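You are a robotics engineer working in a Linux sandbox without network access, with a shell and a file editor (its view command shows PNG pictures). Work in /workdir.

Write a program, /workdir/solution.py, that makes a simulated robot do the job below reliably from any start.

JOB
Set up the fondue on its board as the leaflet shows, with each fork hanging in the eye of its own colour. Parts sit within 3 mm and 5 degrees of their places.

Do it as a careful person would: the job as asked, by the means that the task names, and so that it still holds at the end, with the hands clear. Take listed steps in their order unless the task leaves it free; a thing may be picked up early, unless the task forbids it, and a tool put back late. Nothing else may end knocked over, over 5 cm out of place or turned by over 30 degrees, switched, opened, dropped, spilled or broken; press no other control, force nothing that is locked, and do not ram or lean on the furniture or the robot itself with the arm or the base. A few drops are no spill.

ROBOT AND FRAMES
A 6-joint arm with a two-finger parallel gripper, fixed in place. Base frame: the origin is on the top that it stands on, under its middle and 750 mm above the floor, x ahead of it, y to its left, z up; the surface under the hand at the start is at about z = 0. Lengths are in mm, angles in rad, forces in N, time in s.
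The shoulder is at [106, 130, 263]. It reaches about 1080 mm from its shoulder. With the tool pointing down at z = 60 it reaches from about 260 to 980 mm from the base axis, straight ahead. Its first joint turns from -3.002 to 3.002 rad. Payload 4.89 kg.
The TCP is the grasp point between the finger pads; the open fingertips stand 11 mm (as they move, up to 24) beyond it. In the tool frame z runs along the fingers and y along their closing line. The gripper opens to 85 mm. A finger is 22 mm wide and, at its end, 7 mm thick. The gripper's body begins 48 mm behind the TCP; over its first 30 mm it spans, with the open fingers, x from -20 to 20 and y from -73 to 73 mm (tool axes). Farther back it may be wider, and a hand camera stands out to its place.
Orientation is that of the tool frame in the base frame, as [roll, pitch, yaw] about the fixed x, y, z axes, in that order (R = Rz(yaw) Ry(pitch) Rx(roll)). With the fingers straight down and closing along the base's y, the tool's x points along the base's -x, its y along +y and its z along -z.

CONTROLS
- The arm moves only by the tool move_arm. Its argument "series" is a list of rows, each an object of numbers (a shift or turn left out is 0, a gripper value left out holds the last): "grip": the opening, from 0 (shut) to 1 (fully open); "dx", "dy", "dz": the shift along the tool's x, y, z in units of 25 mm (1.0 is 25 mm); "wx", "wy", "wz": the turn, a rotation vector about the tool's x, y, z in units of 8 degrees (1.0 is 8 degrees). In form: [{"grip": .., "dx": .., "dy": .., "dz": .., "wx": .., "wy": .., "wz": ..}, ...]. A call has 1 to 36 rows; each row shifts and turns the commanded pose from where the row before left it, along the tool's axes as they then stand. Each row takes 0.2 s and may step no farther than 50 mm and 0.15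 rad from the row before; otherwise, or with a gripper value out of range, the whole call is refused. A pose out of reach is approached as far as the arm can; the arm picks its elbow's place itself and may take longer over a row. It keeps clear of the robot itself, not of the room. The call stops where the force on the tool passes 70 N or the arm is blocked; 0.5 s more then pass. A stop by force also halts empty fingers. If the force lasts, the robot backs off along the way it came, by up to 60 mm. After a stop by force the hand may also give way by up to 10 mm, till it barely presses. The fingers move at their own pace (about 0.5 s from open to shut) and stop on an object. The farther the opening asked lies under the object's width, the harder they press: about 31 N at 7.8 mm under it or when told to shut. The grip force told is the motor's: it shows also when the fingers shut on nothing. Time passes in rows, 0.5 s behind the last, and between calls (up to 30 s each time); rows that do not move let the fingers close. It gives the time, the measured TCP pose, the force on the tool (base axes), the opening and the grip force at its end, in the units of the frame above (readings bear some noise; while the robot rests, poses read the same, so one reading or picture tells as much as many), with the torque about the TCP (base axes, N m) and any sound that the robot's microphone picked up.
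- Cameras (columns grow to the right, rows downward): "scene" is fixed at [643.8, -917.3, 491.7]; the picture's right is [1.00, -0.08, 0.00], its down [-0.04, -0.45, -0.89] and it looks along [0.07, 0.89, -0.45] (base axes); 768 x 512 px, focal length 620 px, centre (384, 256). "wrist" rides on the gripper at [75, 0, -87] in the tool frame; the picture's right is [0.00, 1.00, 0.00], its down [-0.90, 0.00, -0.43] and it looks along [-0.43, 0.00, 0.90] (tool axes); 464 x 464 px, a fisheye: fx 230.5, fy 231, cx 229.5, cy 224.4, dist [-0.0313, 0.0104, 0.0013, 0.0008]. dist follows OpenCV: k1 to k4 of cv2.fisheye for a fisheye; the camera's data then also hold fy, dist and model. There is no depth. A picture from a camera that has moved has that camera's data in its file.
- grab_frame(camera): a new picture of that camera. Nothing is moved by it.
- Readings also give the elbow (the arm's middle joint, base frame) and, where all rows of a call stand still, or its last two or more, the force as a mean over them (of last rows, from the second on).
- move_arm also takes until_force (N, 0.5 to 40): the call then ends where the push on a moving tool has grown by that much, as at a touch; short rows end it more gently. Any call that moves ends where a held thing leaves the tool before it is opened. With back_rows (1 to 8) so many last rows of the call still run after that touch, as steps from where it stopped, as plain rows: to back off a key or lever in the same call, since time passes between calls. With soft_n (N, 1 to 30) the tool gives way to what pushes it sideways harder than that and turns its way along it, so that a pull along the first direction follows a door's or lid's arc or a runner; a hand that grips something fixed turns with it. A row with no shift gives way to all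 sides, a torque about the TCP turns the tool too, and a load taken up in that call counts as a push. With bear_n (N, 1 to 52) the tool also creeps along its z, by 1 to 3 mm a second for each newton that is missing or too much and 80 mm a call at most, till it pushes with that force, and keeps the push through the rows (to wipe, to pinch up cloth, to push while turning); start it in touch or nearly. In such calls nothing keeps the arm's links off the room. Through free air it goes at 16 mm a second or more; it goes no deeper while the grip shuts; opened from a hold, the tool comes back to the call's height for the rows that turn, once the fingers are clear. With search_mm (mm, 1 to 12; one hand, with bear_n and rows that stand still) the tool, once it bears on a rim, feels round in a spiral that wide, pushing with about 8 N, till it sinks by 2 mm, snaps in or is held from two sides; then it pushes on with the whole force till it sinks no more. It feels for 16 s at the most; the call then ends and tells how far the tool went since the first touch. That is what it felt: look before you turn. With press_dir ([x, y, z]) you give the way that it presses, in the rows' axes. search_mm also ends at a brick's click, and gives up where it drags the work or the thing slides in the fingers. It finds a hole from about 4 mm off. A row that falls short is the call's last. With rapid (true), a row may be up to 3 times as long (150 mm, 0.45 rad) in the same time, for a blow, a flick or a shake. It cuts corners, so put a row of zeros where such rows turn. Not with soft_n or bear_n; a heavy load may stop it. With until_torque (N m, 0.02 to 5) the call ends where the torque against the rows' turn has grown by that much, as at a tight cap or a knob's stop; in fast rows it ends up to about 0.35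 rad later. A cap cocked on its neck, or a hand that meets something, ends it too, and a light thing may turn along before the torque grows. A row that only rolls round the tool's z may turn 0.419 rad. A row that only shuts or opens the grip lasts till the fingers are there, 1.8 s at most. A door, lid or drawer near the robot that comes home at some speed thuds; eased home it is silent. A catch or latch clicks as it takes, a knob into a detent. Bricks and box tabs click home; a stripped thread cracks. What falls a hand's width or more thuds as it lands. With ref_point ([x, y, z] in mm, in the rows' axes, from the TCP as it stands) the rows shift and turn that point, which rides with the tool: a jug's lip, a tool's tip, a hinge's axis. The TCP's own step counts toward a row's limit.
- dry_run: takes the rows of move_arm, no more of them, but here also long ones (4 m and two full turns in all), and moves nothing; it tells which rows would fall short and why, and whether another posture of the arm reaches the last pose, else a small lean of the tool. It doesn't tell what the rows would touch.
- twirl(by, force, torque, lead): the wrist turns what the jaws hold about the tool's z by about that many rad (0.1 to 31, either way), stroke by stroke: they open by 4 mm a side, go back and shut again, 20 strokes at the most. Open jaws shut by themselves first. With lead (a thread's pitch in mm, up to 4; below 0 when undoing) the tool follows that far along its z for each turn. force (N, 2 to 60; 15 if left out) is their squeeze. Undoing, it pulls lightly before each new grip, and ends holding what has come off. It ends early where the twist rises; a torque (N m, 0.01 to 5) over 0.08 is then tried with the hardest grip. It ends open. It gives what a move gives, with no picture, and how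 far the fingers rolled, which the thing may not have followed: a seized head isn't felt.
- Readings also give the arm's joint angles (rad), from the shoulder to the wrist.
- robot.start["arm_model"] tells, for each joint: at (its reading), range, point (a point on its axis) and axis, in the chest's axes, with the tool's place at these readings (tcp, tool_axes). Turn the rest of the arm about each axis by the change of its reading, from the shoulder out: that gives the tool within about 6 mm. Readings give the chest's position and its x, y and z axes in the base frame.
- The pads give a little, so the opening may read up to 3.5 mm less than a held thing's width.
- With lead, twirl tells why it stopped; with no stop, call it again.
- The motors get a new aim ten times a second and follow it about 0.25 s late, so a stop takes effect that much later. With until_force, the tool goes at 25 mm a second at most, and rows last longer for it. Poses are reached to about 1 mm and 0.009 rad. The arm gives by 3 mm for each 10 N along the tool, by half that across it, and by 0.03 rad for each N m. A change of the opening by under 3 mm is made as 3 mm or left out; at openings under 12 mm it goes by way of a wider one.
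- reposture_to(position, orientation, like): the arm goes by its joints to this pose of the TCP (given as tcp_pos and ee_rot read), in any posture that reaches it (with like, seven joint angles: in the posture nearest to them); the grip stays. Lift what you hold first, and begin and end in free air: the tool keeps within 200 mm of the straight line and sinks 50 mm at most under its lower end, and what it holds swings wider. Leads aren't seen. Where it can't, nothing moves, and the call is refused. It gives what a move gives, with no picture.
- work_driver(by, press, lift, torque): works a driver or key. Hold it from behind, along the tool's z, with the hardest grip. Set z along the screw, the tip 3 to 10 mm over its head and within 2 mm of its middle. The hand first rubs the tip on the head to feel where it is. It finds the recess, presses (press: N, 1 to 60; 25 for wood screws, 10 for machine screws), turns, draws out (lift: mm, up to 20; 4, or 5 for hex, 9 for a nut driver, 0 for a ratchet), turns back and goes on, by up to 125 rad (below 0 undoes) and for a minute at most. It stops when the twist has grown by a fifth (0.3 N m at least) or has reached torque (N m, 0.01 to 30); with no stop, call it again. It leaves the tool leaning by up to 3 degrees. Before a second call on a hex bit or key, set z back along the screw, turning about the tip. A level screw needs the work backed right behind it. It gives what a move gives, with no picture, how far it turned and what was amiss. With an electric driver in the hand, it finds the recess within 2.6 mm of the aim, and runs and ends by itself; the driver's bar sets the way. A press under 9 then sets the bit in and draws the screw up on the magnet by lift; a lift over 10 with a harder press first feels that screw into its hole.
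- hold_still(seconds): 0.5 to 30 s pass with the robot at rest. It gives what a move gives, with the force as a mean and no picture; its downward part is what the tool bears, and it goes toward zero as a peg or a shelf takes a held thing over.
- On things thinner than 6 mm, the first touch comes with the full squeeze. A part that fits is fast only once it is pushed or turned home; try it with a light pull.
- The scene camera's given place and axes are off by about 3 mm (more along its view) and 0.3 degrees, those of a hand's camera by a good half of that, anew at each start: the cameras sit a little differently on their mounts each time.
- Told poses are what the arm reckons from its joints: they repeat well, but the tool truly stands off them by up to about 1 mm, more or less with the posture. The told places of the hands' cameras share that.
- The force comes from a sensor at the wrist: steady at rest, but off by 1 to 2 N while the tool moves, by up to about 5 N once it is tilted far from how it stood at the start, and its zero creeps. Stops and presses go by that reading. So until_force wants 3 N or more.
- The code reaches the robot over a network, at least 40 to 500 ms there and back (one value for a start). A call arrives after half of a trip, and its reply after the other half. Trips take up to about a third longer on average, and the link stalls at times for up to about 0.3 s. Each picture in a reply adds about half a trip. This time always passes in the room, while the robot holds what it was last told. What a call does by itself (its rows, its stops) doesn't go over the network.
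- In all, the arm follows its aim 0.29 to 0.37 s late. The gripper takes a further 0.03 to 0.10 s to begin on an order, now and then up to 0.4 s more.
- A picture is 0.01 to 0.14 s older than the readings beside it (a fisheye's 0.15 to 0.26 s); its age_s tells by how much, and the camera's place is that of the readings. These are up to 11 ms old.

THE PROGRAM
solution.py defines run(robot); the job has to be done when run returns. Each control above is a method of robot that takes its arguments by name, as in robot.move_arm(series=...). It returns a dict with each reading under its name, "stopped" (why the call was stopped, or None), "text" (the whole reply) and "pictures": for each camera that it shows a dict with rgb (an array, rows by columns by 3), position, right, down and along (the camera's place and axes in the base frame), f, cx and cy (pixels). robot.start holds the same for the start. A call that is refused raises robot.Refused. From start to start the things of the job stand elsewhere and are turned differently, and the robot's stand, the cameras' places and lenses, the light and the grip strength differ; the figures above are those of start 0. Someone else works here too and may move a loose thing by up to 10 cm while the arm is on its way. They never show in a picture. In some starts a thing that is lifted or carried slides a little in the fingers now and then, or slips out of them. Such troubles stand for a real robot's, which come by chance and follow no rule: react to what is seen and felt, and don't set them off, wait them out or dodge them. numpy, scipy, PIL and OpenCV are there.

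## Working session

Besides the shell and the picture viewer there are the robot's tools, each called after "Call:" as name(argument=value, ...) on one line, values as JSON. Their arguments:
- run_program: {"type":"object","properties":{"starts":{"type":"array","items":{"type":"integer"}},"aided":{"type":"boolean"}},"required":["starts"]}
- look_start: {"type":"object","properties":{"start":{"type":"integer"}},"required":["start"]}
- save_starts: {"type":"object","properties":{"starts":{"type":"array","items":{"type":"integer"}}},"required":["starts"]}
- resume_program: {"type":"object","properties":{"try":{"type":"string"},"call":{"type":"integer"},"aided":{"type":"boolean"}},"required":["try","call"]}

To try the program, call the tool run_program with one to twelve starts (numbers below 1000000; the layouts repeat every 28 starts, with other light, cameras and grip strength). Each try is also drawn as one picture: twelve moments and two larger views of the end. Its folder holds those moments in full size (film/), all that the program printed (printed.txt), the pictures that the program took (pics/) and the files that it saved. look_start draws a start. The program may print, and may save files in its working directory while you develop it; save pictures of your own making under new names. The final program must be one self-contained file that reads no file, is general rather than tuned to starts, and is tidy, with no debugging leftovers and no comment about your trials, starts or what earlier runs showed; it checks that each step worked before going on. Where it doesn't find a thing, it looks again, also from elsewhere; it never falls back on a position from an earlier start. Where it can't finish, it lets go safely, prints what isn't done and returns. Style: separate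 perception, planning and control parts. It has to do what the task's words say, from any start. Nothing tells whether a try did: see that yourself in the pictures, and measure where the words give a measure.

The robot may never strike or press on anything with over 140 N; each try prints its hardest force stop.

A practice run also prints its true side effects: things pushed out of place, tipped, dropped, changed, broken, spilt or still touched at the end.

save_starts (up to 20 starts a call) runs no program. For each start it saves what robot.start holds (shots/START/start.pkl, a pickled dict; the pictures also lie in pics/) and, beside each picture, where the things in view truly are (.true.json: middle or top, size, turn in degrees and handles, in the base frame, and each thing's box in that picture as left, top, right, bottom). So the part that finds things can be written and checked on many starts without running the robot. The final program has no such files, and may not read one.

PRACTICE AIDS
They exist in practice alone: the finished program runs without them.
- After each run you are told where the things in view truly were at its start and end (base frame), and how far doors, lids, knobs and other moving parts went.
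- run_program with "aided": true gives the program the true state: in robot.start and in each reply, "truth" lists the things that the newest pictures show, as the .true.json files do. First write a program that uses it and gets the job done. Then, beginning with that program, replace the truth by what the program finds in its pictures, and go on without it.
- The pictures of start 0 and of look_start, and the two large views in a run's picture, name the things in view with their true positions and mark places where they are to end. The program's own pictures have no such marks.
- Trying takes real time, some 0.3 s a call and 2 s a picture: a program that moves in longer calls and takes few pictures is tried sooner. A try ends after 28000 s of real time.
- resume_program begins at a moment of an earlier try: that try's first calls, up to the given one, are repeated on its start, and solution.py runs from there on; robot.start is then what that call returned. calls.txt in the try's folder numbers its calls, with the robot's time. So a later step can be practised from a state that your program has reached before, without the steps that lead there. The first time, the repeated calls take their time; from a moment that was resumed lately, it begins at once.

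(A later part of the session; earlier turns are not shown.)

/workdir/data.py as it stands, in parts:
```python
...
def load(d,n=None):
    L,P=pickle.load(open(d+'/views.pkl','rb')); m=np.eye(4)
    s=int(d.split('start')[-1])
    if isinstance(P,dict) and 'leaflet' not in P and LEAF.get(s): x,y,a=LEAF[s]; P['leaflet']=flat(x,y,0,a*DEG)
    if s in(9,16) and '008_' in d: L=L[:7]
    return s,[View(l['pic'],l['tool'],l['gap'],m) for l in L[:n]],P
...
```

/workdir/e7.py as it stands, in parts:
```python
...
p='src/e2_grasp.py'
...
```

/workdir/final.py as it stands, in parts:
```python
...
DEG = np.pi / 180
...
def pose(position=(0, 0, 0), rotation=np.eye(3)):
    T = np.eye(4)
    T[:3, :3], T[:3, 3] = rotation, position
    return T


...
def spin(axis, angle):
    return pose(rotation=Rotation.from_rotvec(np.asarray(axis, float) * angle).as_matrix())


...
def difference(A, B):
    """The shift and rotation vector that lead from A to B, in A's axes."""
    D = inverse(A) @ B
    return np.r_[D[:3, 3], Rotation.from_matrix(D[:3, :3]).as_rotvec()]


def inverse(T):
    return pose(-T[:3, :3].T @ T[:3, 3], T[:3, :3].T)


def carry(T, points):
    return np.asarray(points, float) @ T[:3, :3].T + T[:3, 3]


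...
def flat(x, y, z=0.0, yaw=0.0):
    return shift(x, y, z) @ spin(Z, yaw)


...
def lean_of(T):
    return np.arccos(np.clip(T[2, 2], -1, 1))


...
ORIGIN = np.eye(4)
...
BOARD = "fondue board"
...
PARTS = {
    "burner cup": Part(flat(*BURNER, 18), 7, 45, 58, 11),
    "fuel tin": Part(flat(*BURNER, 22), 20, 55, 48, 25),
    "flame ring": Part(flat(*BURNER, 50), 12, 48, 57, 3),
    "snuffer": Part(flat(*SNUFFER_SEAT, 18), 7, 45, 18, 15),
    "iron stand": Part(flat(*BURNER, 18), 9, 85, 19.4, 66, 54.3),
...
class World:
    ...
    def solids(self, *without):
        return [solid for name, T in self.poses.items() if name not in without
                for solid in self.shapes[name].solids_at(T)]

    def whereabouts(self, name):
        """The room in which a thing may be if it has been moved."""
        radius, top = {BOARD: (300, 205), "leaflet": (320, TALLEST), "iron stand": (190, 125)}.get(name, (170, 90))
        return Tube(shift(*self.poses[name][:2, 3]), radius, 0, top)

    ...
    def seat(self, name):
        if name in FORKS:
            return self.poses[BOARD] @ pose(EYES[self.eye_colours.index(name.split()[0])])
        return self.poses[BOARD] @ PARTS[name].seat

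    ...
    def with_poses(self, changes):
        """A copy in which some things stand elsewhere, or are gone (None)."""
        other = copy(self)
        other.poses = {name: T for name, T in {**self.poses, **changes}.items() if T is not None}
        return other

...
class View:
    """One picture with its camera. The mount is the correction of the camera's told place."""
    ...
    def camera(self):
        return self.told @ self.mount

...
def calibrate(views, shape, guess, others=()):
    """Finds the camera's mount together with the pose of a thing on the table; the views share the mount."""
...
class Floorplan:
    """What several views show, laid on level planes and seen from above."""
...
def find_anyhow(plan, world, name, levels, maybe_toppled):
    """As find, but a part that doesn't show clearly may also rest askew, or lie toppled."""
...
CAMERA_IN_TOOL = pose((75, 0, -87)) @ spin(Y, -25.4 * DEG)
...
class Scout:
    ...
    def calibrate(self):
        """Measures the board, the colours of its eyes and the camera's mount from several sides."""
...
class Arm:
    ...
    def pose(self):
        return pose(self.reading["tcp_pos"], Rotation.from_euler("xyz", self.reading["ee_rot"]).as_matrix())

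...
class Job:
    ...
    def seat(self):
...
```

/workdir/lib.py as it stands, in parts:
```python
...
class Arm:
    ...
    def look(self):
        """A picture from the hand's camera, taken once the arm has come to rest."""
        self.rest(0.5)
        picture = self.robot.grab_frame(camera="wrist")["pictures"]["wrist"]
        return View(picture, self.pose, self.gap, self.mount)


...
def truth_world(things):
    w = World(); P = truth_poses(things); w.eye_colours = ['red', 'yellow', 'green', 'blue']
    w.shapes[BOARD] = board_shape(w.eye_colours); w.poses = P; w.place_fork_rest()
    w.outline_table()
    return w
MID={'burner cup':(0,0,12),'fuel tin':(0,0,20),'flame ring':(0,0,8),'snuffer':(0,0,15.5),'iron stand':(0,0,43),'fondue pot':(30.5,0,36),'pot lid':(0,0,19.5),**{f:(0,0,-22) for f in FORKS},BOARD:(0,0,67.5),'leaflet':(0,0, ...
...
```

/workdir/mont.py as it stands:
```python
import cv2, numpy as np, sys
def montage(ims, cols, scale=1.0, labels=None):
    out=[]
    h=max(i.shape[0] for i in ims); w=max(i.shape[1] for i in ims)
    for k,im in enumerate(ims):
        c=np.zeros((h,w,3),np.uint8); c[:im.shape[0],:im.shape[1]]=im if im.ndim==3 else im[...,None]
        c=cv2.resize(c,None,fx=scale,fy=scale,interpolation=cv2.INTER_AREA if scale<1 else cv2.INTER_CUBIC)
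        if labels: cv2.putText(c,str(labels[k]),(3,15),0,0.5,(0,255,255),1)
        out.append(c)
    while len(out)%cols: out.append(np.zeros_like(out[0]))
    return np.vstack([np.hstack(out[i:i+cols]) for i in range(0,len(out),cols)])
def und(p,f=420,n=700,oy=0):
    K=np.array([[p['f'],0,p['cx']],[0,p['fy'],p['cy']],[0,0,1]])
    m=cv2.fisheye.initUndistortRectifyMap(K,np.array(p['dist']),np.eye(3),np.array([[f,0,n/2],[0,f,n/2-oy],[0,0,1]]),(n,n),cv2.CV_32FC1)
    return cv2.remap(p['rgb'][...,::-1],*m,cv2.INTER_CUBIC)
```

Call:
run_program(starts=[1000,1001,1002,1003,1004,1005,1006,1007,1008,1009])

```text
start 1000: the program ran to its end; ended at 904 s after 448 calls; force stops 0; side effects: none; picture: runs/026_start1000/film.png
truly, at the start (base frame, mm): fondue board middle [602.0, -122.0, 68.0], turned -5.0 degrees; burner cup middle [1048.0, -247.0, 12.0], turned -166.0 degrees; fuel tin middle [512.0, -335.0, 20.0], turned -85.0 degrees; flame ring middle [635.0, -310.0, 8.0], turned 16.0 degrees; snuffer middle [714.0, -302.0, 16.0], turned -1.0 degrees; iron stand middle [863.0, -285.0, 43.0], turned -24.0 degrees; fondue pot middle [933.0, -99.0, 36.0], turned 81.0 degrees; pot lid middle [323.0, 23.0, 20.0], turned -85.0 degrees; fondue fork middle [342.0, -281.0, 20.0], turned -81.0 degrees; fondue fork middle [336.0, -245.0, 20.0], turned -81.0 degrees; fondue fork middle [331.0, -210.0, 20.0], turned -81.0 degrees; fondue fork middle [325.0, -174.0, 20.0], turned -81.0 degrees; fork rest middle [332.0, -228.0, 12.0], turned -171.0 degrees
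truly, at the end (base frame, mm): fondue board middle [602.0, -122.0, 68.0], turned -5.0 degrees; burner cup middle [542.0, -118.0, 30.0], turned -93.0 degrees; fuel tin middle [542.0, -118.0, 42.0], turned -65.0 degrees; flame ring middle [541.0, -118.0, 58.0], turned 29.0 degrees; snuffer middle [650.0, -177.0, 34.0], turned 6.0 degrees; iron stand middle [542.0, -118.0, 61.0], turned -5.0 degrees; fondue pot middle [539.0, -149.0, 133.0], turned -4.0 degrees; pot lid middle [542.0, -119.0, 182.0], turned -108.0 degrees; fondue fork middle [721.0, -113.0, 113.0], turned 35.0 degrees; fondue fork middle [715.0, -188.0, 113.0], turned -46.0 degrees; fondue fork middle [724.0, -76.0, 113.0], turned 41.0 degrees; fondue fork middle [718.0, -150.0, 113.0], turned -8.0 degrees; leaflet middle [740.0, 173.0, 133.0], turned -15.0 degrees
The fondue is set up.

start 1001: the program ran to its end; ended at 768 s after 444 calls; force stops 0; side effects: none; picture: runs/026_start1001/film.png
truly, at the start (base frame, mm): fondue board middle [601.0, -187.0, 68.0], turned -7.0 degrees; burner cup middle [995.0, -313.0, 12.0], turned 94.0 degrees; fuel tin middle [474.0, -392.0, 20.0], turned -53.0 degrees; flame ring middle [564.0, -363.0, 8.0], turned -21.0 degrees; snuffer middle [668.0, -393.0, 16.0], turned 169.0 degrees; iron stand middle [819.0, -380.0, 43.0], turned -3.0 degrees; fondue pot middle [909.0, -151.0, 36.0], turned 69.0 degrees; pot lid middle [330.0, -57.0, 20.0], turned 21.0 degrees; fondue fork middle [253.0, -316.0, 20.0], turned -58.0 degrees; fondue fork middle [234.0, -285.0, 20.0], turned -58.0 degrees; fondue fork middle [215.0, -255.0, 20.0], turned -58.0 degrees; fondue fork middle [196.0, -224.0, 20.0], turned -58.0 degrees; leaflet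 middle [731.0, 98.0, 133.0], turned 6.0 degrees
truly, at the end (base frame, mm): fondue board middle [601.0, -187.0, 68.0], turned -7.0 degrees; burner cup middle [542.0, -180.0, 30.0], turned 81.0 degrees; fuel tin middle [542.0, -180.0, 42.0], turned -36.0 degrees; flame ring middle [541.0, -179.0, 58.0], turned -10.0 degrees; snuffer middle [646.0, -243.0, 34.0], turned 180.0 degrees; iron stand middle [541.0, -179.0, 61.0], turned -7.0 degrees; fondue pot middle [538.0, -209.0, 133.0], turned -6.0 degrees; pot lid middle [541.0, -180.0, 182.0], turned 2.0 degrees; fondue fork middle [720.0, -183.0, 113.0], turned 86.0 degrees; fondue fork middle [710.0, -258.0, 113.0], turned 60.0 degrees; fondue fork middle [725.0, -145.0, 113.0], turned 97.0 degrees; fondue fork middle [715.0, -220.0, 113.0], turned 51.0 degrees; leaflet middle [731.0, 98.0, 133.0], turned 6.0 degrees
The fondue is set up.

start 1002: the program ran to its end; ended at 2372 s after 1054 calls; force stops 0; side effects: none; picture: runs/026_start1002/film.png
truly, at the start (base frame, mm): fondue board middle [644.0, -195.0, 68.0], turned -168.0 degrees; burner cup middle [1044.0, -294.0, 12.0], turned 110.0 degrees; fuel tin middle [531.0, -379.0, 20.0], turned -156.0 degrees; flame ring middle [639.0, -370.0, 8.0], turned 149.0 degrees; snuffer middle [777.0, -387.0, 16.0], turned 144.0 degrees; iron stand middle [915.0, -356.0, 43.0], turned 176.0 degrees; fondue pot middle [952.0, -155.0, 36.0], turned -89.0 degrees; pot lid middle [384.0, -137.0, 20.0], turned 7.0 degrees; fondue fork middle [284.0, -366.0, 20.0], turned -84.0 degrees; fondue fork middle [280.0, -331.0, 20.0], turned -84.0 degrees; fondue fork middle [277.0, -295.0, 20.0], turned -84.0 degrees; fondue fork middle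 [273.0, -259.0, 20.0], turned -84.0 degrees; fork rest middle [276.0, -313.0, 12.0], turned -174.0 degrees
truly, at the end (base frame, mm): fondue board middle [642.0, -196.0, 68.0], turned -168.0 degrees; burner cup middle [702.0, -183.0, 30.0], turned 39.0 degrees; fuel tin middle [702.0, -184.0, 42.0], turned -130.0 degrees; flame ring middle [701.0, -183.0, 58.0], turned 173.0 degrees; snuffer middle [580.0, -157.0, 34.0], turned 96.0 degrees; iron stand middle [676.0, -205.0, 73.0], turned -176.0 degrees; fondue pot middle [812.0, -99.0, 43.0], turned -136.0 degrees; pot lid middle [384.0, -137.0, 20.0], turned 7.0 degrees; fondue fork middle [284.0, -366.0, 20.0], turned -84.0 degrees; fondue fork middle [280.0, -331.0, 20.0], turned -84.0 degrees; fondue fork middle [277.0, -295.0, 20.0], turned -84.0 degrees; fondue fork middle [273.0, -259.0, 20.0], turned -84.0 degrees; fork rest middle [276.0, -313.0, 12.0], turned -174.0 degrees
Stopped: the iron stand is nowhere to be seen. Not done: iron stand, fondue pot, pot lid, red fork, yellow fork, green fork, blue fork.

start 1003: the program ran to its end; ended at 736 s after 398 calls; force stops 0; side effects: none; picture: runs/026_start1003/film.png
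truly, at the start (base frame, mm): fondue board middle [670.0, -1.0, 68.0], turned 41.0 degrees; burner cup middle [1064.0, 206.0, 12.0], turned -147.0 degrees; fuel tin middle [535.0, 95.0, 20.0], turned -83.0 degrees; flame ring middle [709.0, -198.0, 8.0], turned -24.0 degrees; snuffer middle [988.0, 267.0, 16.0], turned -61.0 degrees; iron stand middle [936.0, 117.0, 43.0], turned 46.0 degrees; fondue pot middle [861.0, 312.0, 36.0], turned 129.0 degrees; pot lid middle [343.0, -54.0, 20.0], turned -69.0 degrees; fondue fork middle [502.0, -286.0, 20.0], turned -75.0 degrees; fondue fork middle [493.0, -251.0, 20.0], turned -75.0 degrees; fondue fork middle [484.0, -216.0, 20.0], turned -75.0 degrees; fondue fork middle [475.0, -181.0, 20.0], turned -75.0 degrees; fork rest middle [486.0, -234.0, 12.0], turned -165.0 degrees; leaflet middle [507.0, 329.0, 133.0], turned 51.0 degrees
truly, at the end (base frame, mm): fondue board middle [670.0, -1.0, 68.0], turned 41.0 degrees; burner cup middle [625.0, -40.0, 30.0], turned 117.0 degrees; fuel tin middle [625.0, -40.0, 42.0], turned -97.0 degrees; flame ring middle [626.0, -40.0, 58.0], turned -12.0 degrees; snuffer middle [742.0, -3.0, 34.0], turned -31.0 degrees; iron stand middle [625.0, -40.0, 61.0], turned 42.0 degrees; fondue pot middle [644.0, -63.0, 133.0], turned 42.0 degrees; pot lid middle [625.0, -40.0, 182.0], turned -69.0 degrees; fondue fork middle [746.0, 92.0, 113.0], turned 84.0 degrees; fondue fork middle [796.0, 35.0, 113.0], turned 17.0 degrees; fondue fork middle [720.0, 120.0, 113.0], turned 102.0 degrees; fondue fork middle [770.0, 64.0, 113.0], turned 58.0 degrees; leaflet middle [506.0, 330.0, 133.0], turned 51.0 degrees
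The fondue is set up.

start 1004: the program ran to its end; ended at 639 s after 378 calls; force stops 0; side effects: none; picture: runs/026_start1004/film.png
truly, at the start (base frame, mm): fondue board middle [630.0, 53.0, 68.0], turned 48.0 degrees; burner cup middle [1059.0, 176.0, 12.0], turned 75.0 degrees; fuel tin middle [681.0, -140.0, 20.0], turned 58.0 degrees; flame ring middle [809.0, -60.0, 8.0], turned -154.0 degrees; snuffer middle [845.0, 37.0, 16.0], turned -64.0 degrees; iron stand middle [948.0, 110.0, 43.0], turned 48.0 degrees; fondue pot middle [875.0, 292.0, 36.0], turned 138.0 degrees; pot lid middle [417.0, -107.0, 20.0], turned 43.0 degrees; fondue fork middle [581.0, -316.0, 20.0], turned -45.0 degrees; fondue fork middle [556.0, -290.0, 20.0], turned -45.0 degrees; fondue fork middle [531.0, -265.0, 20.0], turned -45.0 degrees; fondue fork middle [505.0, -239.0, 20.0], turned -45.0 degrees; fork rest middle [542.0, -279.0, 12.0], turned -135.0 degrees
truly, at the end (base frame, mm): fondue board middle [630.0, 53.0, 68.0], turned 48.0 degrees; burner cup middle [589.0, 9.0, 30.0], turned -4.0 degrees; fuel tin middle [590.0, 8.0, 42.0], turned 70.0 degrees; flame ring middle [589.0, 9.0, 58.0], turned -151.0 degrees; snuffer middle [701.0, 58.0, 34.0], turned -40.0 degrees; iron stand middle [589.0, 9.0, 61.0], turned 48.0 degrees; fondue pot middle [611.0, -11.0, 133.0], turned 48.0 degrees; pot lid middle [589.0, 8.0, 182.0], turned 67.0 degrees; fondue fork middle [694.0, 153.0, 113.0], turned 98.0 degrees; fondue fork middle [751.0, 103.0, 113.0], turned 26.0 degrees; fondue fork middle [667.0, 179.0, 113.0], turned 117.0 degrees; fondue fork middle [723.0, 127.0, 113.0], turned 99.0 degrees; leaflet middle [518.0, 340.0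, 133.0], turned 32.0 degrees
The fondue is set up.

start 1005: the program ran to its end; ended at 622 s after 388 calls; force stops 0; side effects: none; picture: runs/026_start1005/film.png
truly, at the start (base frame, mm): fondue board middle [658.0, 11.0, 68.0], turned -135.0 degrees; burner cup middle [1076.0, 234.0, 12.0], turned 0.0 degrees; fuel tin middle [686.0, -219.0, 20.0], turned -137.0 degrees; flame ring middle [764.0, -100.0, 8.0], turned -100.0 degrees; snuffer middle [870.0, -25.0, 16.0], turned 56.0 degrees; iron stand middle [959.0, 117.0, 43.0], turned 30.0 degrees; fondue pot middle [850.0, 263.0, 36.0], turned 130.0 degrees; pot lid middle [372.0, -98.0, 20.0], turned 18.0 degrees; fondue fork middle [543.0, -269.0, 20.0], turned -42.0 degrees; fondue fork middle [516.0, -245.0, 20.0], turned -42.0 degrees; fondue fork middle [489.0, -221.0, 20.0], turned -42.0 degrees; fondue fork middle [463.0, -197.0, 20.0], turned -42.0 degrees; leaflet middle [477.0, 303.0, 133.0], turned 35.0 degrees; fork rest middle [501.0, -234.0, 12.0], turned -132.0 degrees
truly, at the end (base frame, mm): fondue board middle [658.0, 11.0, 68.0], turned -135.0 degrees; burner cup middle [700.0, 53.0, 30.0], turned 51.0 degrees; fuel tin middle [701.0, 54.0, 42.0], turned -116.0 degrees; flame ring middle [701.0, 54.0, 58.0], turned -91.0 degrees; snuffer middle [586.0, 8.0, 34.0], turned -6.0 degrees; iron stand middle [700.0, 54.0, 61.0], turned -15.0 degrees; fondue pot middle [680.0, 74.0, 133.0], turned -135.0 degrees; pot lid middle [701.0, 53.0, 182.0], turned 51.0 degrees; fondue fork middle [590.0, -86.0, 113.0], turned 153.0 degrees; fondue fork middle [535.0, -33.0, 113.0], turned 19.0 degrees; fondue fork middle [616.0, -114.0, 113.0], turned -56.0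 degrees; fondue fork middle [562.0, -59.0, 113.0], turned 147.0 degrees; leaflet middle [477.0, 303.0, 133.0], turned 35.0 degrees; fork rest middle [501.0, -234.0, 12.0], turned -132.0 degrees
The fondue is set up.

start 1006: the program ran to its end; ended at 979 s after 447 calls; force stops 0; side effects: none; picture: runs/026_start1006/film.png
truly, at the start (base frame, mm): fondue board middle [654.0, 32.0, 68.0], turned 45.0 degrees; burner cup middle [1082.0, 213.0, 12.0], turned 59.0 degrees; fuel tin middle [805.0, -7.0, 20.0], turned -35.0 degrees; flame ring middle [701.0, -141.0, 8.0], turned -112.0 degrees; snuffer middle [879.0, 19.0, 16.0], turned 98.0 degrees; iron stand middle [965.0, 112.0, 43.0], turned -150.0 degrees; fondue pot middle [882.0, 307.0, 36.0], turned -30.0 degrees; pot lid middle [364.0, -22.0, 20.0], turned -45.0 degrees; fondue fork middle [514.0, -313.0, 20.0], turned -38.0 degrees; fondue fork middle [485.0, -291.0, 20.0], turned -38.0 degrees; fondue fork middle [457.0, -269.0, 20.0], turned -38.0 degrees; fondue fork middle [428.0, -247.0, 20.0], turned -38.0 degrees; leaflet middle [561.0, 305.0, 133.0], turned 40.0 degrees; fork rest middle [470.0, -282.0, 12.0], turned -128.0 degrees
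truly, at the end (base frame, mm): fondue board middle [654.0, 32.0, 68.0], turned 45.0 degrees; burner cup middle [612.0, -11.0, 30.0], turned 130.0 degrees; fuel tin middle [613.0, -11.0, 42.0], turned -15.0 degrees; flame ring middle [612.0, -11.0, 58.0], turned -103.0 degrees; snuffer middle [726.0, 33.0, 34.0], turned 113.0 degrees; iron stand middle [612.0, -11.0, 61.0], turned 165.0 degrees; fondue pot middle [633.0, -31.0, 133.0], turned 45.0 degrees; pot lid middle [611.0, -10.0, 182.0], turned -30.0 degrees; fondue fork middle [724.0, 129.0, 113.0], turned 103.0 degrees; fondue fork middle [778.0, 75.0, 113.0], turned 21.0 degrees; fondue fork middle [698.0, 155.0, 113.0], turned 115.0 degrees; fondue fork middle [750.0, 102.0, 113.0], turned 90.0 degrees; leaflet middle [560.0, 306.0, 133.0], turned 40.0 degrees
The fondue is set up.

start 1007: the program ran to its end; ended at 897 s after 467 calls; force stops 0; side effects: none; picture: runs/026_start1007/film.png
truly, at the start (base frame, mm): fondue board middle [681.0, 42.0, 68.0], turned 40.0 degrees; burner cup middle [1083.0, 241.0, 12.0], turned -121.0 degrees; fuel tin middle [684.0, -195.0, 20.0], turned 126.0 degrees; flame ring middle [775.0, -111.0, 8.0], turned -81.0 degrees; snuffer middle [859.0, -3.0, 16.0], turned 97.0 degrees; iron stand middle [957.0, 135.0, 43.0], turned 169.0 degrees; fondue pot middle [856.0, 311.0, 36.0], turned 141.0 degrees; pot lid middle [442.0, -94.0, 20.0], turned 60.0 degrees; fondue fork middle [581.0, -309.0, 20.0], turned -45.0 degrees; fondue fork middle [555.0, -283.0, 20.0], turned -45.0 degrees; fondue fork middle [530.0, -258.0, 20.0], turned -45.0 degrees; fondue fork middle [504.0, -232.0, 20.0], turned -45.0 degrees; leaflet middle [593.0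, 361.0, 133.0], turned 40.0 degrees
truly, at the end (base frame, mm): fondue board middle [681.0, 42.0, 68.0], turned 40.0 degrees; burner cup middle [636.0, 3.0, 30.0], turned 120.0 degrees; fuel tin middle [635.0, 3.0, 42.0], turned 142.0 degrees; flame ring middle [636.0, 3.0, 58.0], turned -81.0 degrees; snuffer middle [754.0, 37.0, 34.0], turned 126.0 degrees; iron stand middle [635.0, 4.0, 61.0], turned 160.0 degrees; fondue pot middle [656.0, -20.0, 133.0], turned 41.0 degrees; pot lid middle [636.0, 3.0, 182.0], turned 83.0 degrees; fondue fork middle [759.0, 133.0, 113.0], turned 98.0 degrees; fondue fork middle [808.0, 75.0, 113.0], turned 17.0 degrees; fondue fork middle [734.0, 162.0, 113.0], turned 109.0 degrees; fondue fork middle [783.0, 104.0, 113.0], turned 82.0 degrees; leaflet middle [593.0, 361.0, 133.0], turned 40.0 degrees
The fondue is set up.

start 1008: the program ran to its end; ended at 815 s after 439 calls; force stops 0; side effects: none; picture: runs/026_start1008/film.png
truly, at the start (base frame, mm): fondue board middle [653.0, 15.0, 68.0], turned 46.0 degrees; burner cup middle [1062.0, 237.0, 12.0], turned -122.0 degrees; fuel tin middle [742.0, -163.0, 20.0], turned 51.0 degrees; flame ring middle [795.0, -79.0, 8.0], turned 93.0 degrees; snuffer middle [631.0, -220.0, 16.0], turned 136.0 degrees; iron stand middle [943.0, 82.0, 43.0], turned -140.0 degrees; fondue pot middle [845.0, 237.0, 36.0], turned -35.0 degrees; pot lid middle [387.0, -140.0, 20.0], turned 23.0 degrees; fondue fork middle [550.0, -369.0, 20.0], turned -52.0 degrees; fondue fork middle [528.0, -341.0, 20.0], turned -52.0 degrees; fondue fork middle [506.0, -313.0, 20.0], turned -52.0 degrees; fondue fork middle [484.0, -284.0, 20.0], turned -52.0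 degrees; fork rest middle [515.0, -328.0, 12.0], turned -142.0 degrees
truly, at the end (base frame, mm): fondue board middle [653.0, 15.0, 68.0], turned 46.0 degrees; burner cup middle [612.0, -28.0, 30.0], turned -118.0 degrees; fuel tin middle [612.0, -28.0, 42.0], turned 61.0 degrees; flame ring middle [612.0, -28.0, 58.0], turned 96.0 degrees; snuffer middle [725.0, 17.0, 34.0], turned -178.0 degrees; iron stand middle [612.0, -27.0, 61.0], turned 165.0 degrees; fondue pot middle [635.0, -48.0, 133.0], turned 49.0 degrees; pot lid middle [613.0, -28.0, 182.0], turned 57.0 degrees; fondue fork middle [722.0, 113.0, 113.0], turned 109.0 degrees; fondue fork middle [777.0, 60.0, 113.0], turned 84.0 degrees; fondue fork middle [695.0, 140.0, 113.0], turned 121.0 degrees; fondue fork middle [749.0, 87.0, 113.0], turned 35.0 degrees; leaflet middle [500.0, 328.0, 133.0], turned 63.0 degrees
The fondue is set up.

start 1009: the program ran to its end; ended at 879 s after 471 calls; force stops 0; side effects: none; picture: runs/026_start1009/film.png
truly, at the start (base frame, mm): fondue board middle [609.0, -158.0, 68.0], turned 180.0 degrees; burner cup middle [1057.0, -243.0, 12.0], turned -158.0 degrees; fuel tin middle [478.0, -321.0, 20.0], turned 165.0 degrees; flame ring middle [577.0, -311.0, 8.0], turned -17.0 degrees; snuffer middle [731.0, -304.0, 16.0], turned -33.0 degrees; iron stand middle [869.0, -280.0, 43.0], turned 54.0 degrees; fondue pot middle [944.0, -82.0, 36.0], turned 98.0 degrees; pot lid middle [314.0, -83.0, 20.0], turned 3.0 degrees; fondue fork middle [238.0, -329.0, 20.0], turned -78.0 degrees; fondue fork middle [231.0, -294.0, 20.0], turned -78.0 degrees; fondue fork middle [223.0, -259.0, 20.0], turned -78.0 degrees; fondue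 fork middle [216.0, -223.0, 20.0], turned -78.0 degrees; leaflet middle [677.0, 176.0, 133.0], turned -7.0 degrees
truly, at the end (base frame, mm): fondue board middle [609.0, -158.0, 68.0], turned 180.0 degrees; burner cup middle [669.0, -159.0, 30.0], turned -92.0 degrees; fuel tin middle [669.0, -158.0, 42.0], turned -165.0 degrees; flame ring middle [668.0, -158.0, 58.0], turned 7.0 degrees; snuffer middle [557.0, -108.0, 34.0], turned -62.0 degrees; iron stand middle [668.0, -159.0, 61.0], turned 59.0 degrees; fondue pot middle [669.0, -130.0, 133.0], turned 179.0 degrees; pot lid middle [669.0, -160.0, 182.0], turned 2.0 degrees; fondue fork middle [490.0, -176.0, 113.0], turned 119.0 degrees; fondue fork middle [491.0, -101.0, 113.0], turned -5.0 degrees; fondue fork middle [490.0, -215.0, 113.0], turned 85.0 degrees; fondue fork middle [490.0, -139.0, 113.0], turned 76.0 degrees; leaflet middle [677.0, 176.0, 133.0], turned -7.0 degrees
The fondue is set up.
```

```bash
cd /workdir; md5sum solution.py final.py; cat > chk.py <<'EOF'
import numpy as np
def chk(tag,b,cup,tin,ring,snuf,stand,pot,lid,forks):
    x,y,a=b; c,s=np.cos(np.radians(a)),np.sin(np.radians(a))
    at=lambda u,v:np.array([x+c*u-s*v,y+s*u+c*v]); d=lambda p,u,v:np.linalg.norm(np.array(p[:2])-at(u,v))
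    e=dict(cup=d(cup,-60,0),tin=d(tin,-60,0),ring=d(ring,-60,0),snuf=d(snuf,52,-50),stand=d(stand,-60,0),pot=d(pot,-60,-30.5),lid=d(lid,-60,0))
    e.update({n:d(f,118,v) for n,f,v in zip(('green','red','blue','yellow'),forks,(19,-57,57,-19))})
    w=max(e,key=e.get); print(tag,'worst',w,round(e[w],1),'pot',round(e['pot'],1),'stand yaw',(stand[2]-a+60)%120-60,'pot yaw',(pot[2]-a+180)%360-180)
if __name__=='__main__':
    chk(1000,(602,-122,-5),(542,-118),(542,-118),(541,-118),(650,-177),(542,-118,-5),(539,-149,-4),(542,-119),[(721,-113),(715,-188),(724,-76),(718,-150)])
    chk(1001,(601,-187,-7),(542,-180),(542,-180),(541,-179),(646,-243),(541,-179,-7),(538,-209,-6),(541,-180),[(720,-183),(710,-258),(725,-145),(715,-220)])
    chk(1003,(670,-1,41),(625,-40),(625,-40),(626,-40),(742,-3),(625,-40,42),(644,-63,42),(625,-40),[(746,92),(796,35),(720,120),(770,64)])
    chk(1004,(630,53,48),(589,9),(590,8),(589,9),(701,58),(589,9,48),(611,-11,48),(589,8),[(694,153),(751,103),(667,179),(723,127)])
    chk(1005,(658,11,-135),(700,53),(701,54),(701,54),(586,8),(700,54,-15),(680,74,-135),(701,53),[(590,-86),(535,-33),(616,-114),(562,-59)])
    chk(1006,(654,32,45),(612,-11),(613,-11),(612,-11),(726,33),(612,-11,165),(633,-31,45),(611,-10),[(724,129),(778,75),(698,155),(750,102)])
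    chk(1007,(681,42,40),(636,3),(635,3),(636,3),(754,37),(635,4,160),(656,-20,41),(636,3),[(759,133),(808,75),(734,162),(783,104)])
    chk(1008,(653,15,46),(612,-28),(612,-28),(612,-28),(725,17),(612,-27,165),(635,-48,49),(613,-28),[(722,113),(777,60),(695,140),(749,87)])
    chk(1009,(609,-158,180),(669,-159),(669,-158),(668,-158),(557,-108),(668,-159,59),(669,-130,179),(669,-160),[(490,-176),(491,-101),(490,-215),(490,-139)])
EOF
python chk.py; ls runs/026_start1002 runs/026_start1002/film; ls runs/026_start1002/pics | wc -l; grep -n -i -E "left the|thud|stopped|sound" runs/026_start1002/calls.txt | cut -c1-200 | head -20; sed -n 1,4p runs/026_start1002/calls.txt | cut -c1-200
```

```text
858f1f130fb16fbf5c69ba2ddbf1ba8c  solution.py
858f1f130fb16fbf5c69ba2ddbf1ba8c  final.py
1000 worst lid 2.2 pot 1.9 stand yaw 0 pot yaw 1
1001 worst red 1.2 pot 1.0 stand yaw 0 pot yaw 1
1003 worst yellow 2.5 pot 0.8 stand yaw 1 pot yaw 1
1004 worst pot 1.8 pot 1.8 stand yaw 0 pot yaw 0
1005 worst green 2.0 pot 1.5 stand yaw 0 pot yaw 0
1006 worst tin 1.5 pot 1.0 stand yaw 0 pot yaw 0
1007 worst pot 1.4 pot 1.4 stand yaw 0 pot yaw 1
1008 worst pot 2.2 pot 2.2 stand yaw -1 pot yaw 3
1009 worst pot 2.5 pot 2.5 stand yaw -1 pot yaw -1
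runs/026_start1002:
calls.txt
film
film.png
pics
printed.txt
solution.py

runs/026_start1002/film:
00_0s.png
01_50s.png
02_113s.png
03_203s.png
04_317s.png
05_497s.png
06_812s.png
07_1002s.png
08_1238s.png
09_1544s.png
10_1930s.png
11_2372s.png
490
1 3.7 s move_arm
2 4.2 s dry_run
3 8.0 s move_arm
4 9.5 s hold_still
```

View /workdir/runs/026_start1002/film.png

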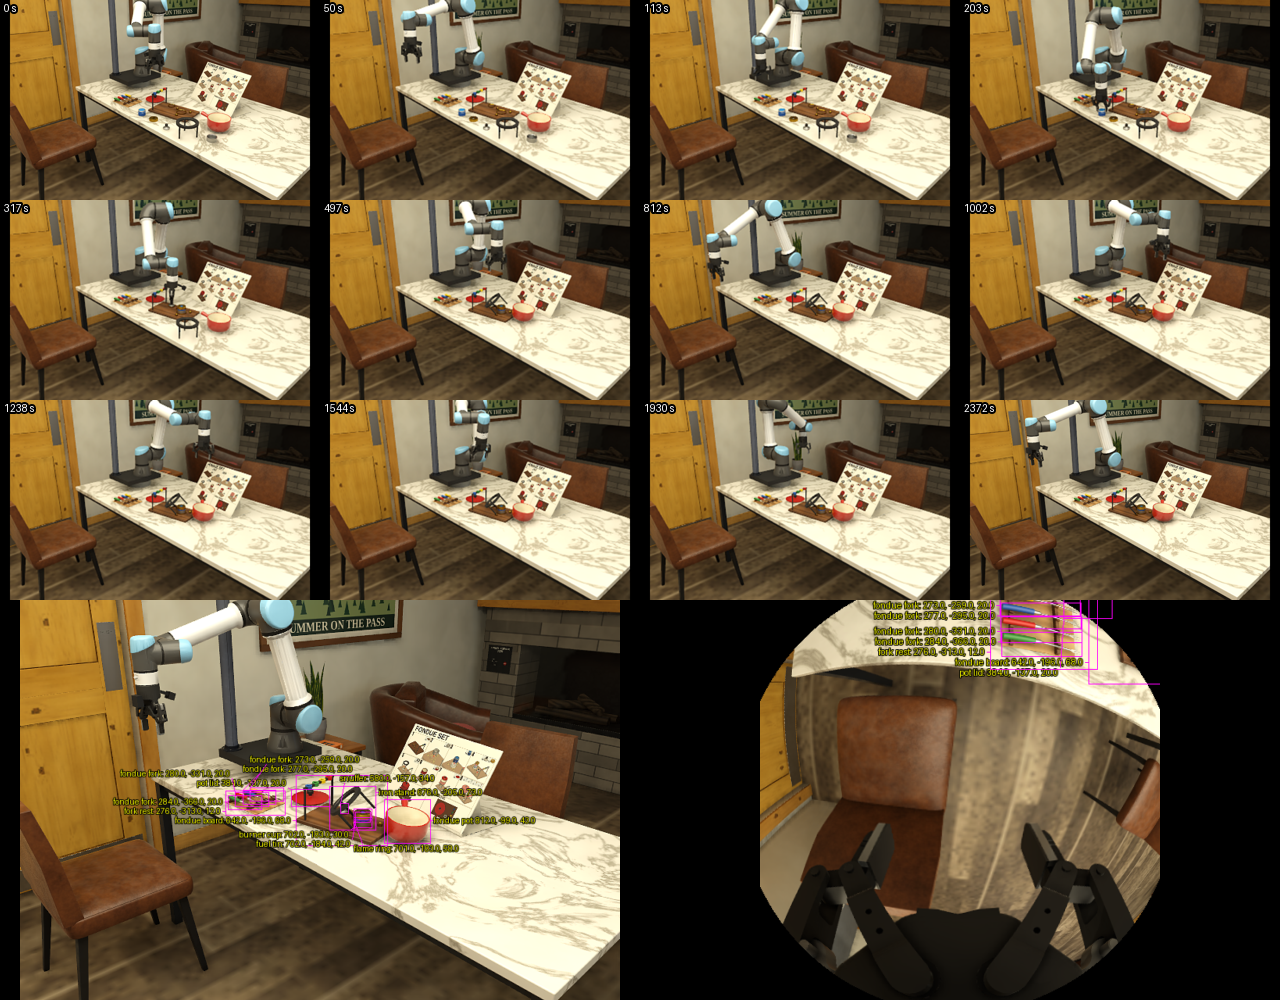

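```bash
cd /workdir; ls runs/026_start1002/pics | sed -n 1,6p; awk '$2>335 && $2<520' runs/026_start1002/calls.txt | tr '\n' ';' | sed 's/ s / /g; s/move_arm/m/g; s/hold_still/h/g; s/grab_frame/G/g; s/dry_run/d/g' | cut -c1-1800; echo; grep -c grab runs/026_start1002/calls.txt; awk '/grab/{n++; if($2>335&&$2<520) printf "%d:%d(%ds) ",n,$1,$2}' runs/026_start1002/calls.txt; cat runs/026_start1002/pics/$(ls runs/026_start1002/pics | grep json | sed -n 40p) | cut -c1-600
```

```text
000_scene.json
000_scene.png
000_wrist.json
000_wrist.png
006_wrist.json
006_wrist.png
164 336.0 m;165 337.5 h;166 338.0 G;167 341.8 m;168 343.9 m;169 346.0 m;170 347.6 h;171 348.5 d;172 352.0 m;173 353.5 h;174 354.0 G;175 355.9 m;176 361.8 m;177 366.1 m;178 367.7 h;179 369.6 m;180 372.1 m;181 373.6 h;182 374.1 G;183 374.9 d;184 378.6 m;185 380.1 h;186 380.6 G;187 381.4 d;188 385.5 m;189 387.1 h;190 387.6 G;191 388.8 d;192 393.1 m;193 394.6 h;194 395.1 G;195 398.5 m;196 400.1 h;197 400.6 G;198 404.3 m;199 406.2 m;200 408.2 m;201 409.8 h;202 410.6 d;203 414.8 m;204 416.4 h;205 418.3 m;206 421.4 m;207 422.0 d;208 425.3 m;209 426.7 h;210 427.2 G;211 428.0 d;212 431.4 m;213 432.9 h;214 433.4 G;215 447.6 d;216 452.9 m;217 454.4 h;218 454.9 G;219 455.7 d;220 462.6 m;221 464.1 h;222 464.7 G;223 465.5 d;224 469.8 m;225 471.4 h;226 471.9 G;227 496.9 d;228 498.6 m;229 500.1 h;230 500.6 G;231 501.5 d;232 505.8 m;233 507.3 h;234 507.8 G;235 508.6 d;236 515.5 m;237 517.0 h;238 517.5 G;

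243
33:166(338s) 34:174(354s) 35:182(374s) 36:186(380s) 37:190(387s) 38:194(395s) 39:197(400s) 40:210(427s) 41:214(433s) 42:218(454s) 43:222(464s) 44:226(471s) 45:230(500s) 46:234(507s) 47:238(517s) {"position": [250.6, 330.6, 439.6], "right": [-0.8665, 0.4991, -0.0029], "down": [0.4814, 0.8373, 0.2592], "along": [0.1318, 0.2233, -0.9658], "f": 230.5, "cx": 229.5, "cy": 224.4, "fy": 231.0, "dist": [-0.0313, 0.0104, 0.0013, 0.0008], "model": "fisheye", "age_s": 0.172}
```

```bash
cd /workdir; python - <<'EOF'
import cv2,glob,json
from mont import montage
ids=[190,194,197,210,214,218,222,226,230]
ims=[cv2.imread(f'runs/026_start1002/pics/{i:03d}_wrist.png') for i in ids]
print([im is not None for im in ims])
cv2.imwrite('v/a.png',montage(ims,3,0.9,[str(i) for i in ids]))
EOF
```

```text
[False, False, False, False, False, False, False, False, True][ WARN:0@0.011] global loadsave.cpp:275 findDecoder imread_('runs/026_start1002/pics/190_wrist.png'): can't open/read file: check file path/integrity
[ WARN:0@0.011] global loadsave.cpp:275 findDecoder imread_('runs/026_start1002/pics/194_wrist.png'): can't open/read file: check file path/integrity
[ WARN:0@0.011] global loadsave.cpp:275 findDecoder imread_('runs/026_start1002/pics/197_wrist.png'): can't open/read file: check file path/integrity
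[ WARN:0@0.011] global loadsave.cpp:275 findDecoder imread_('runs/026_start1002/pics/210_wrist.png'): can't open/read file: check file path/integrity
[ WARN:0@0.011] global loadsave.cpp:275 findDecoder imread_('runs/026_start1002/pics/214_wrist.png'): can't open/read file: check file path/integrity
[ WARN:0@0.011] global loadsave.cpp:275 findDecoder imread_('runs/026_start1002/pics/218_wrist.png'): can't open/read file: check file path/integrity
[ WARN:0@0.012] global loadsave.cpp:275 findDecoder imread_('runs/026_start1002/pics/222_wrist.png'): can't open/read file: check file path/integrity
[ WARN:0@0.012] global loadsave.cpp:275 findDecoder imread_('runs/026_start1002/pics/226_wrist.png'): can't open/read file: check file path/integrity
Traceback (most recent call last):
  File "<stdin>", line 6, in <module>
  File "/workdir/mont.py", line 4, in montage
    h=max(i.shape[0] for i in ims); w=max(i.shape[1] for i in ims)
  File "/workdir/mont.py", line 4, in <genexpr>
    h=max(i.shape[0] for i in ims); w=max(i.shape[1] for i in ims)
          ^^^^^^^
AttributeError: 'NoneType' object has no attribute 'shape'
```

View /workdir/v/a.png

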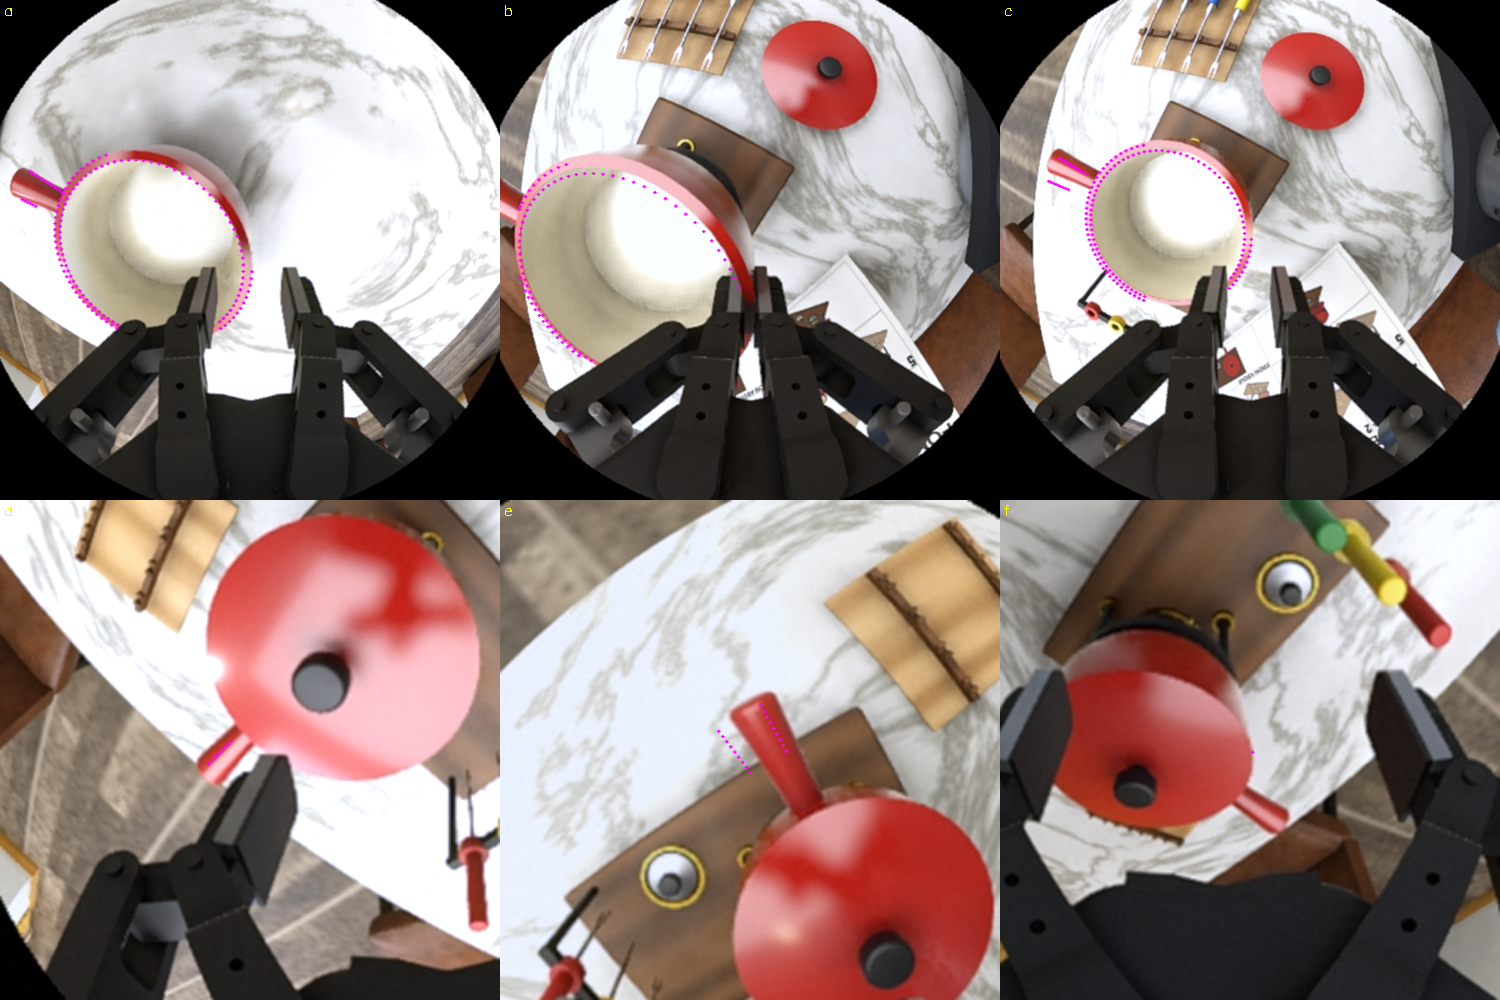

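```bash
cd /workdir; python - <<'EOF'
import cv2,glob,json,os
from mont import montage
F=sorted(glob.glob('runs/026_start1002/pics/*_wrist.png'),key=lambda f:int(os.path.basename(f).split('_')[0]))
ids=[37,38,39,40,41,42,43,44,45]
print([os.path.basename(F[i]) for i in ids])
cv2.imwrite('v/b.png',montage([cv2.imread(F[i]) for i in ids],3,0.9,[str(i) for i in ids]))
EOF
```

```text
['225_wrist.png', '230_wrist.png', '233_wrist.png', '247_wrist.png', '251_wrist.png', '256_wrist.png', '260_wrist.png', '265_wrist.png', '270_wrist.png']
```

View /workdir/v/b.png

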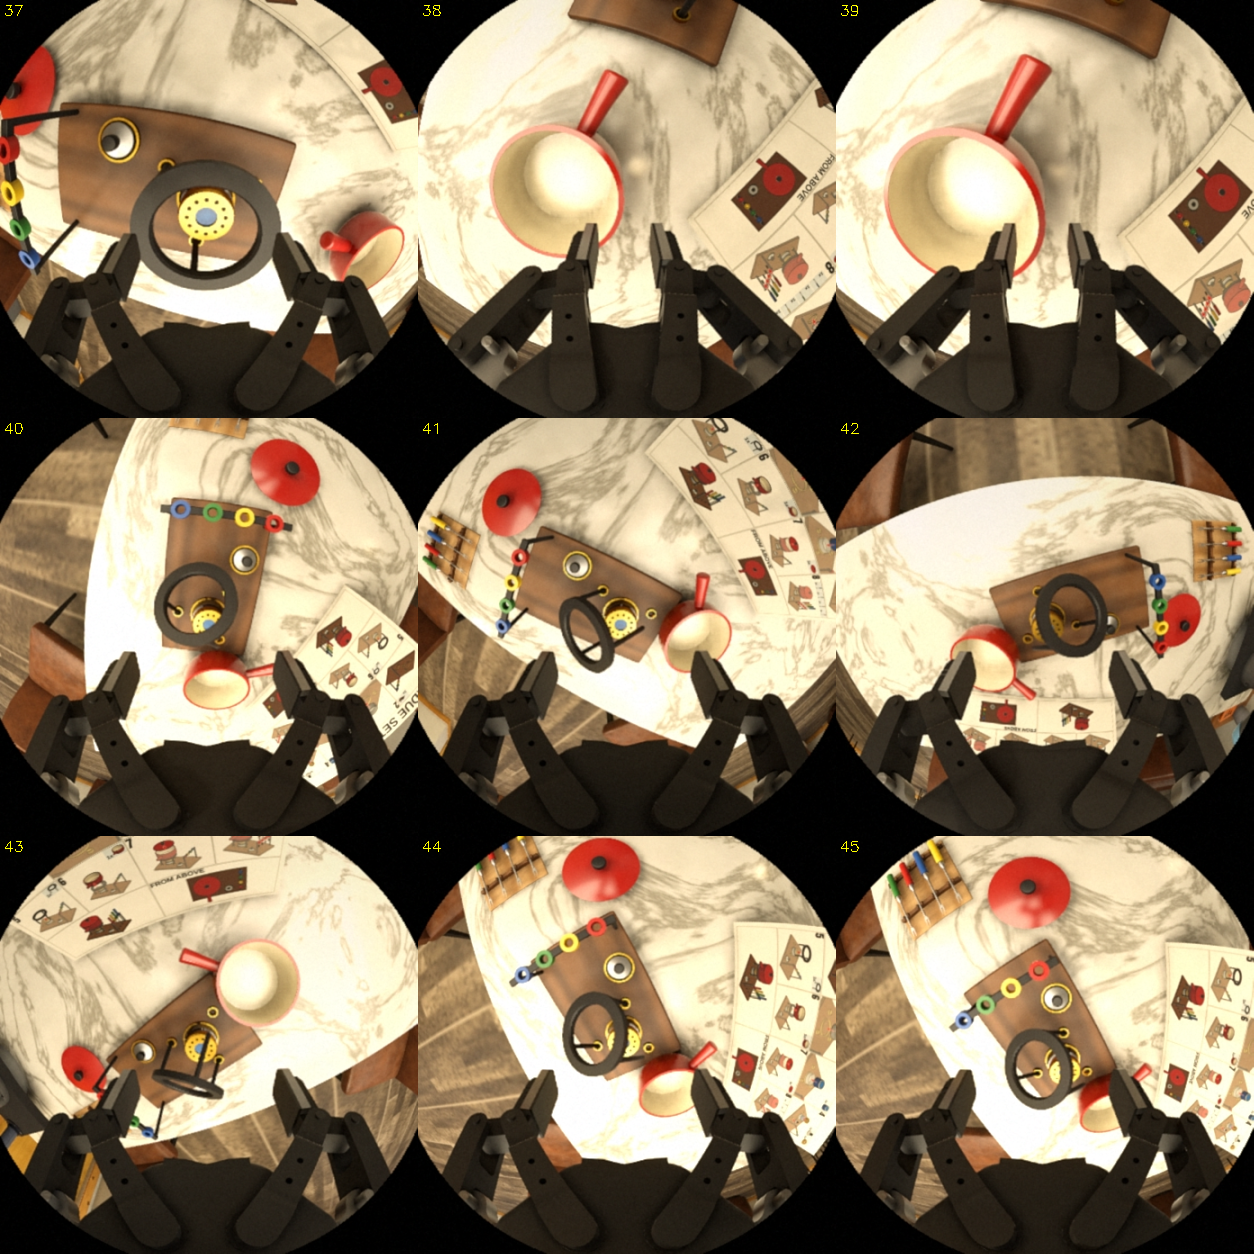

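```bash
cd /workdir; cp final.py final_v26.py; cat > off.py <<'EOF'
"""Views rebuilt from the pics folder of a run that kept no log."""
from ov import *
import glob,os,json
def pics(d):
    F=sorted(glob.glob(f'/workdir/runs/{d}/pics/*_wrist.png'),key=lambda f:int(os.path.basename(f).split('_')[0]))
    mount=np.eye(4)
    def view(i,gap=85):
        p=json.load(open(F[i][:-3]+'json')); p['rgb']=cv2.imread(F[i])[...,::-1].copy()
        told=pose(p['position'],np.column_stack([p['right'],p['down'],p['along']]))
        v=View(p,told@spin(Z,-np.pi/2)@inverse(CAMERA_IN_TOOL),gap,mount); return v
    return view,len(F),mount
EOF
cat > t50.py <<'EOF'
from off import *
view,n,mount=pics('026_start1002')
print(view(39).tool.round(2))
th=[('fondue board',644,-195,68,-168),('burner cup',1044,-294,12,110),('fuel tin',531,-379,20,-156),('flame ring',639,-370,8,149),('snuffer',777,-387,16,144),('iron stand',915,-356,43,176),('fondue pot',952,-155,36,-89),('pot lid',384,-137,20,7),('fondue fork',284,-366,20,-84),('fondue fork',280,-331,20,-84),('fondue fork',277,-295,20,-84),('fondue fork',273,-259,20,-84),('leaflet',763,142,133,-10)]
w=truth_world([dict(name=t[0],centre=t[1:4],yaw=t[4]) for t in th])
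w.poses[BOARD]=calibrate([view(i) for i in range(10,14)],w.shapes[BOARD],w.poses[BOARD],w.solids(BOARD)); print(difference(ORIGIN,mount),w.poses[BOARD][:3,3])
w.seated=list(PARTS)[:5]
for k in w.seated: w.poses[k]=w.seat(k)
pickle.dump((w.poses,mount),open('w1002.pkl','wb'))
V=[view(i) for i in range(40,45)]
n='fondue pot'; w.poses[n]=flat(790,-130,0); room=w.whereabouts(n); place=w.poses[n][:3,3]; o=w.with_poses({n:None})
for vs,last in ((V[:2],False),(V,True)):
    plan=Floorplan(vs,place-room.radius,place+room.radius,room.radius/110)
    f=find_anyhow(plan,o,n,[0,18,97],last)
    print([(carry(x.pose,MID[n]).round(0),round(lean_of(x.pose)/DEG),round(x.merit,2)) for x in f[:3]])
print([ (i,view(i).camera[:3,3].round(0).astype(int).tolist()) for i in range(45,75)])
EOF
python t50.py
```

```text
[[ -0.85  -0.52   0.   946.75]
 [ -0.52   0.85  -0.   -97.05]
 [ -0.    -0.    -1.   109.71]
 [  0.     0.     0.     1.  ]]
[ 0.22 -1.6  -1.45 -0.    0.    0.  ] [ 643.64 -195.72    0.02]
[(array([812., -99.,  42.]), 7, np.float64(0.8)), (array([812., -99.,  42.]), 7, np.float64(0.8)), (array([812., -99.,  42.]), 7, np.float64(0.8))]
[(array([815., -95.,  42.]), 8, np.float64(0.64)), (array([815., -95.,  42.]), 7, np.float64(0.64)), (array([ 808., -101.,   42.]), 7, np.float64(0.61))]
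[(45, [491, -152, 370]), (46, [599, -339, 369]), (47, [695, -77, 369]), (48, [620, -238, 241]), (49, [661, -93, 241]), (50, [588, -222, 295]), (51, [627, -90, 296]), (52, [689, -303, 295]), (53, [755, -74, 295]), (54, [586, -151, 295]), (55, [379, 150, 441]), (56, [645, -41, 440]), (57, [659, 173, 440]), (58, [671, -129, 439]), (59, [483, -346, 439]), (60, [389, -120, 441]), (61, [538, -401, 439]), (62, [264, -503, 440]), (63, [201, -353, 442]), (64, [536, -311, 439]), (65, [637, -282, 440]), (66, [647, 113, 439]), (67, [700, 45, 441]), (68, [476, 350, 439]), (69, [249, 328, 440]), (70, [552, -247, 253]), (71, [595, -126, 254]), (72, [62, -567, 296]), (73, [198, -551, 295]), (74, [26, -692, 296])]
```

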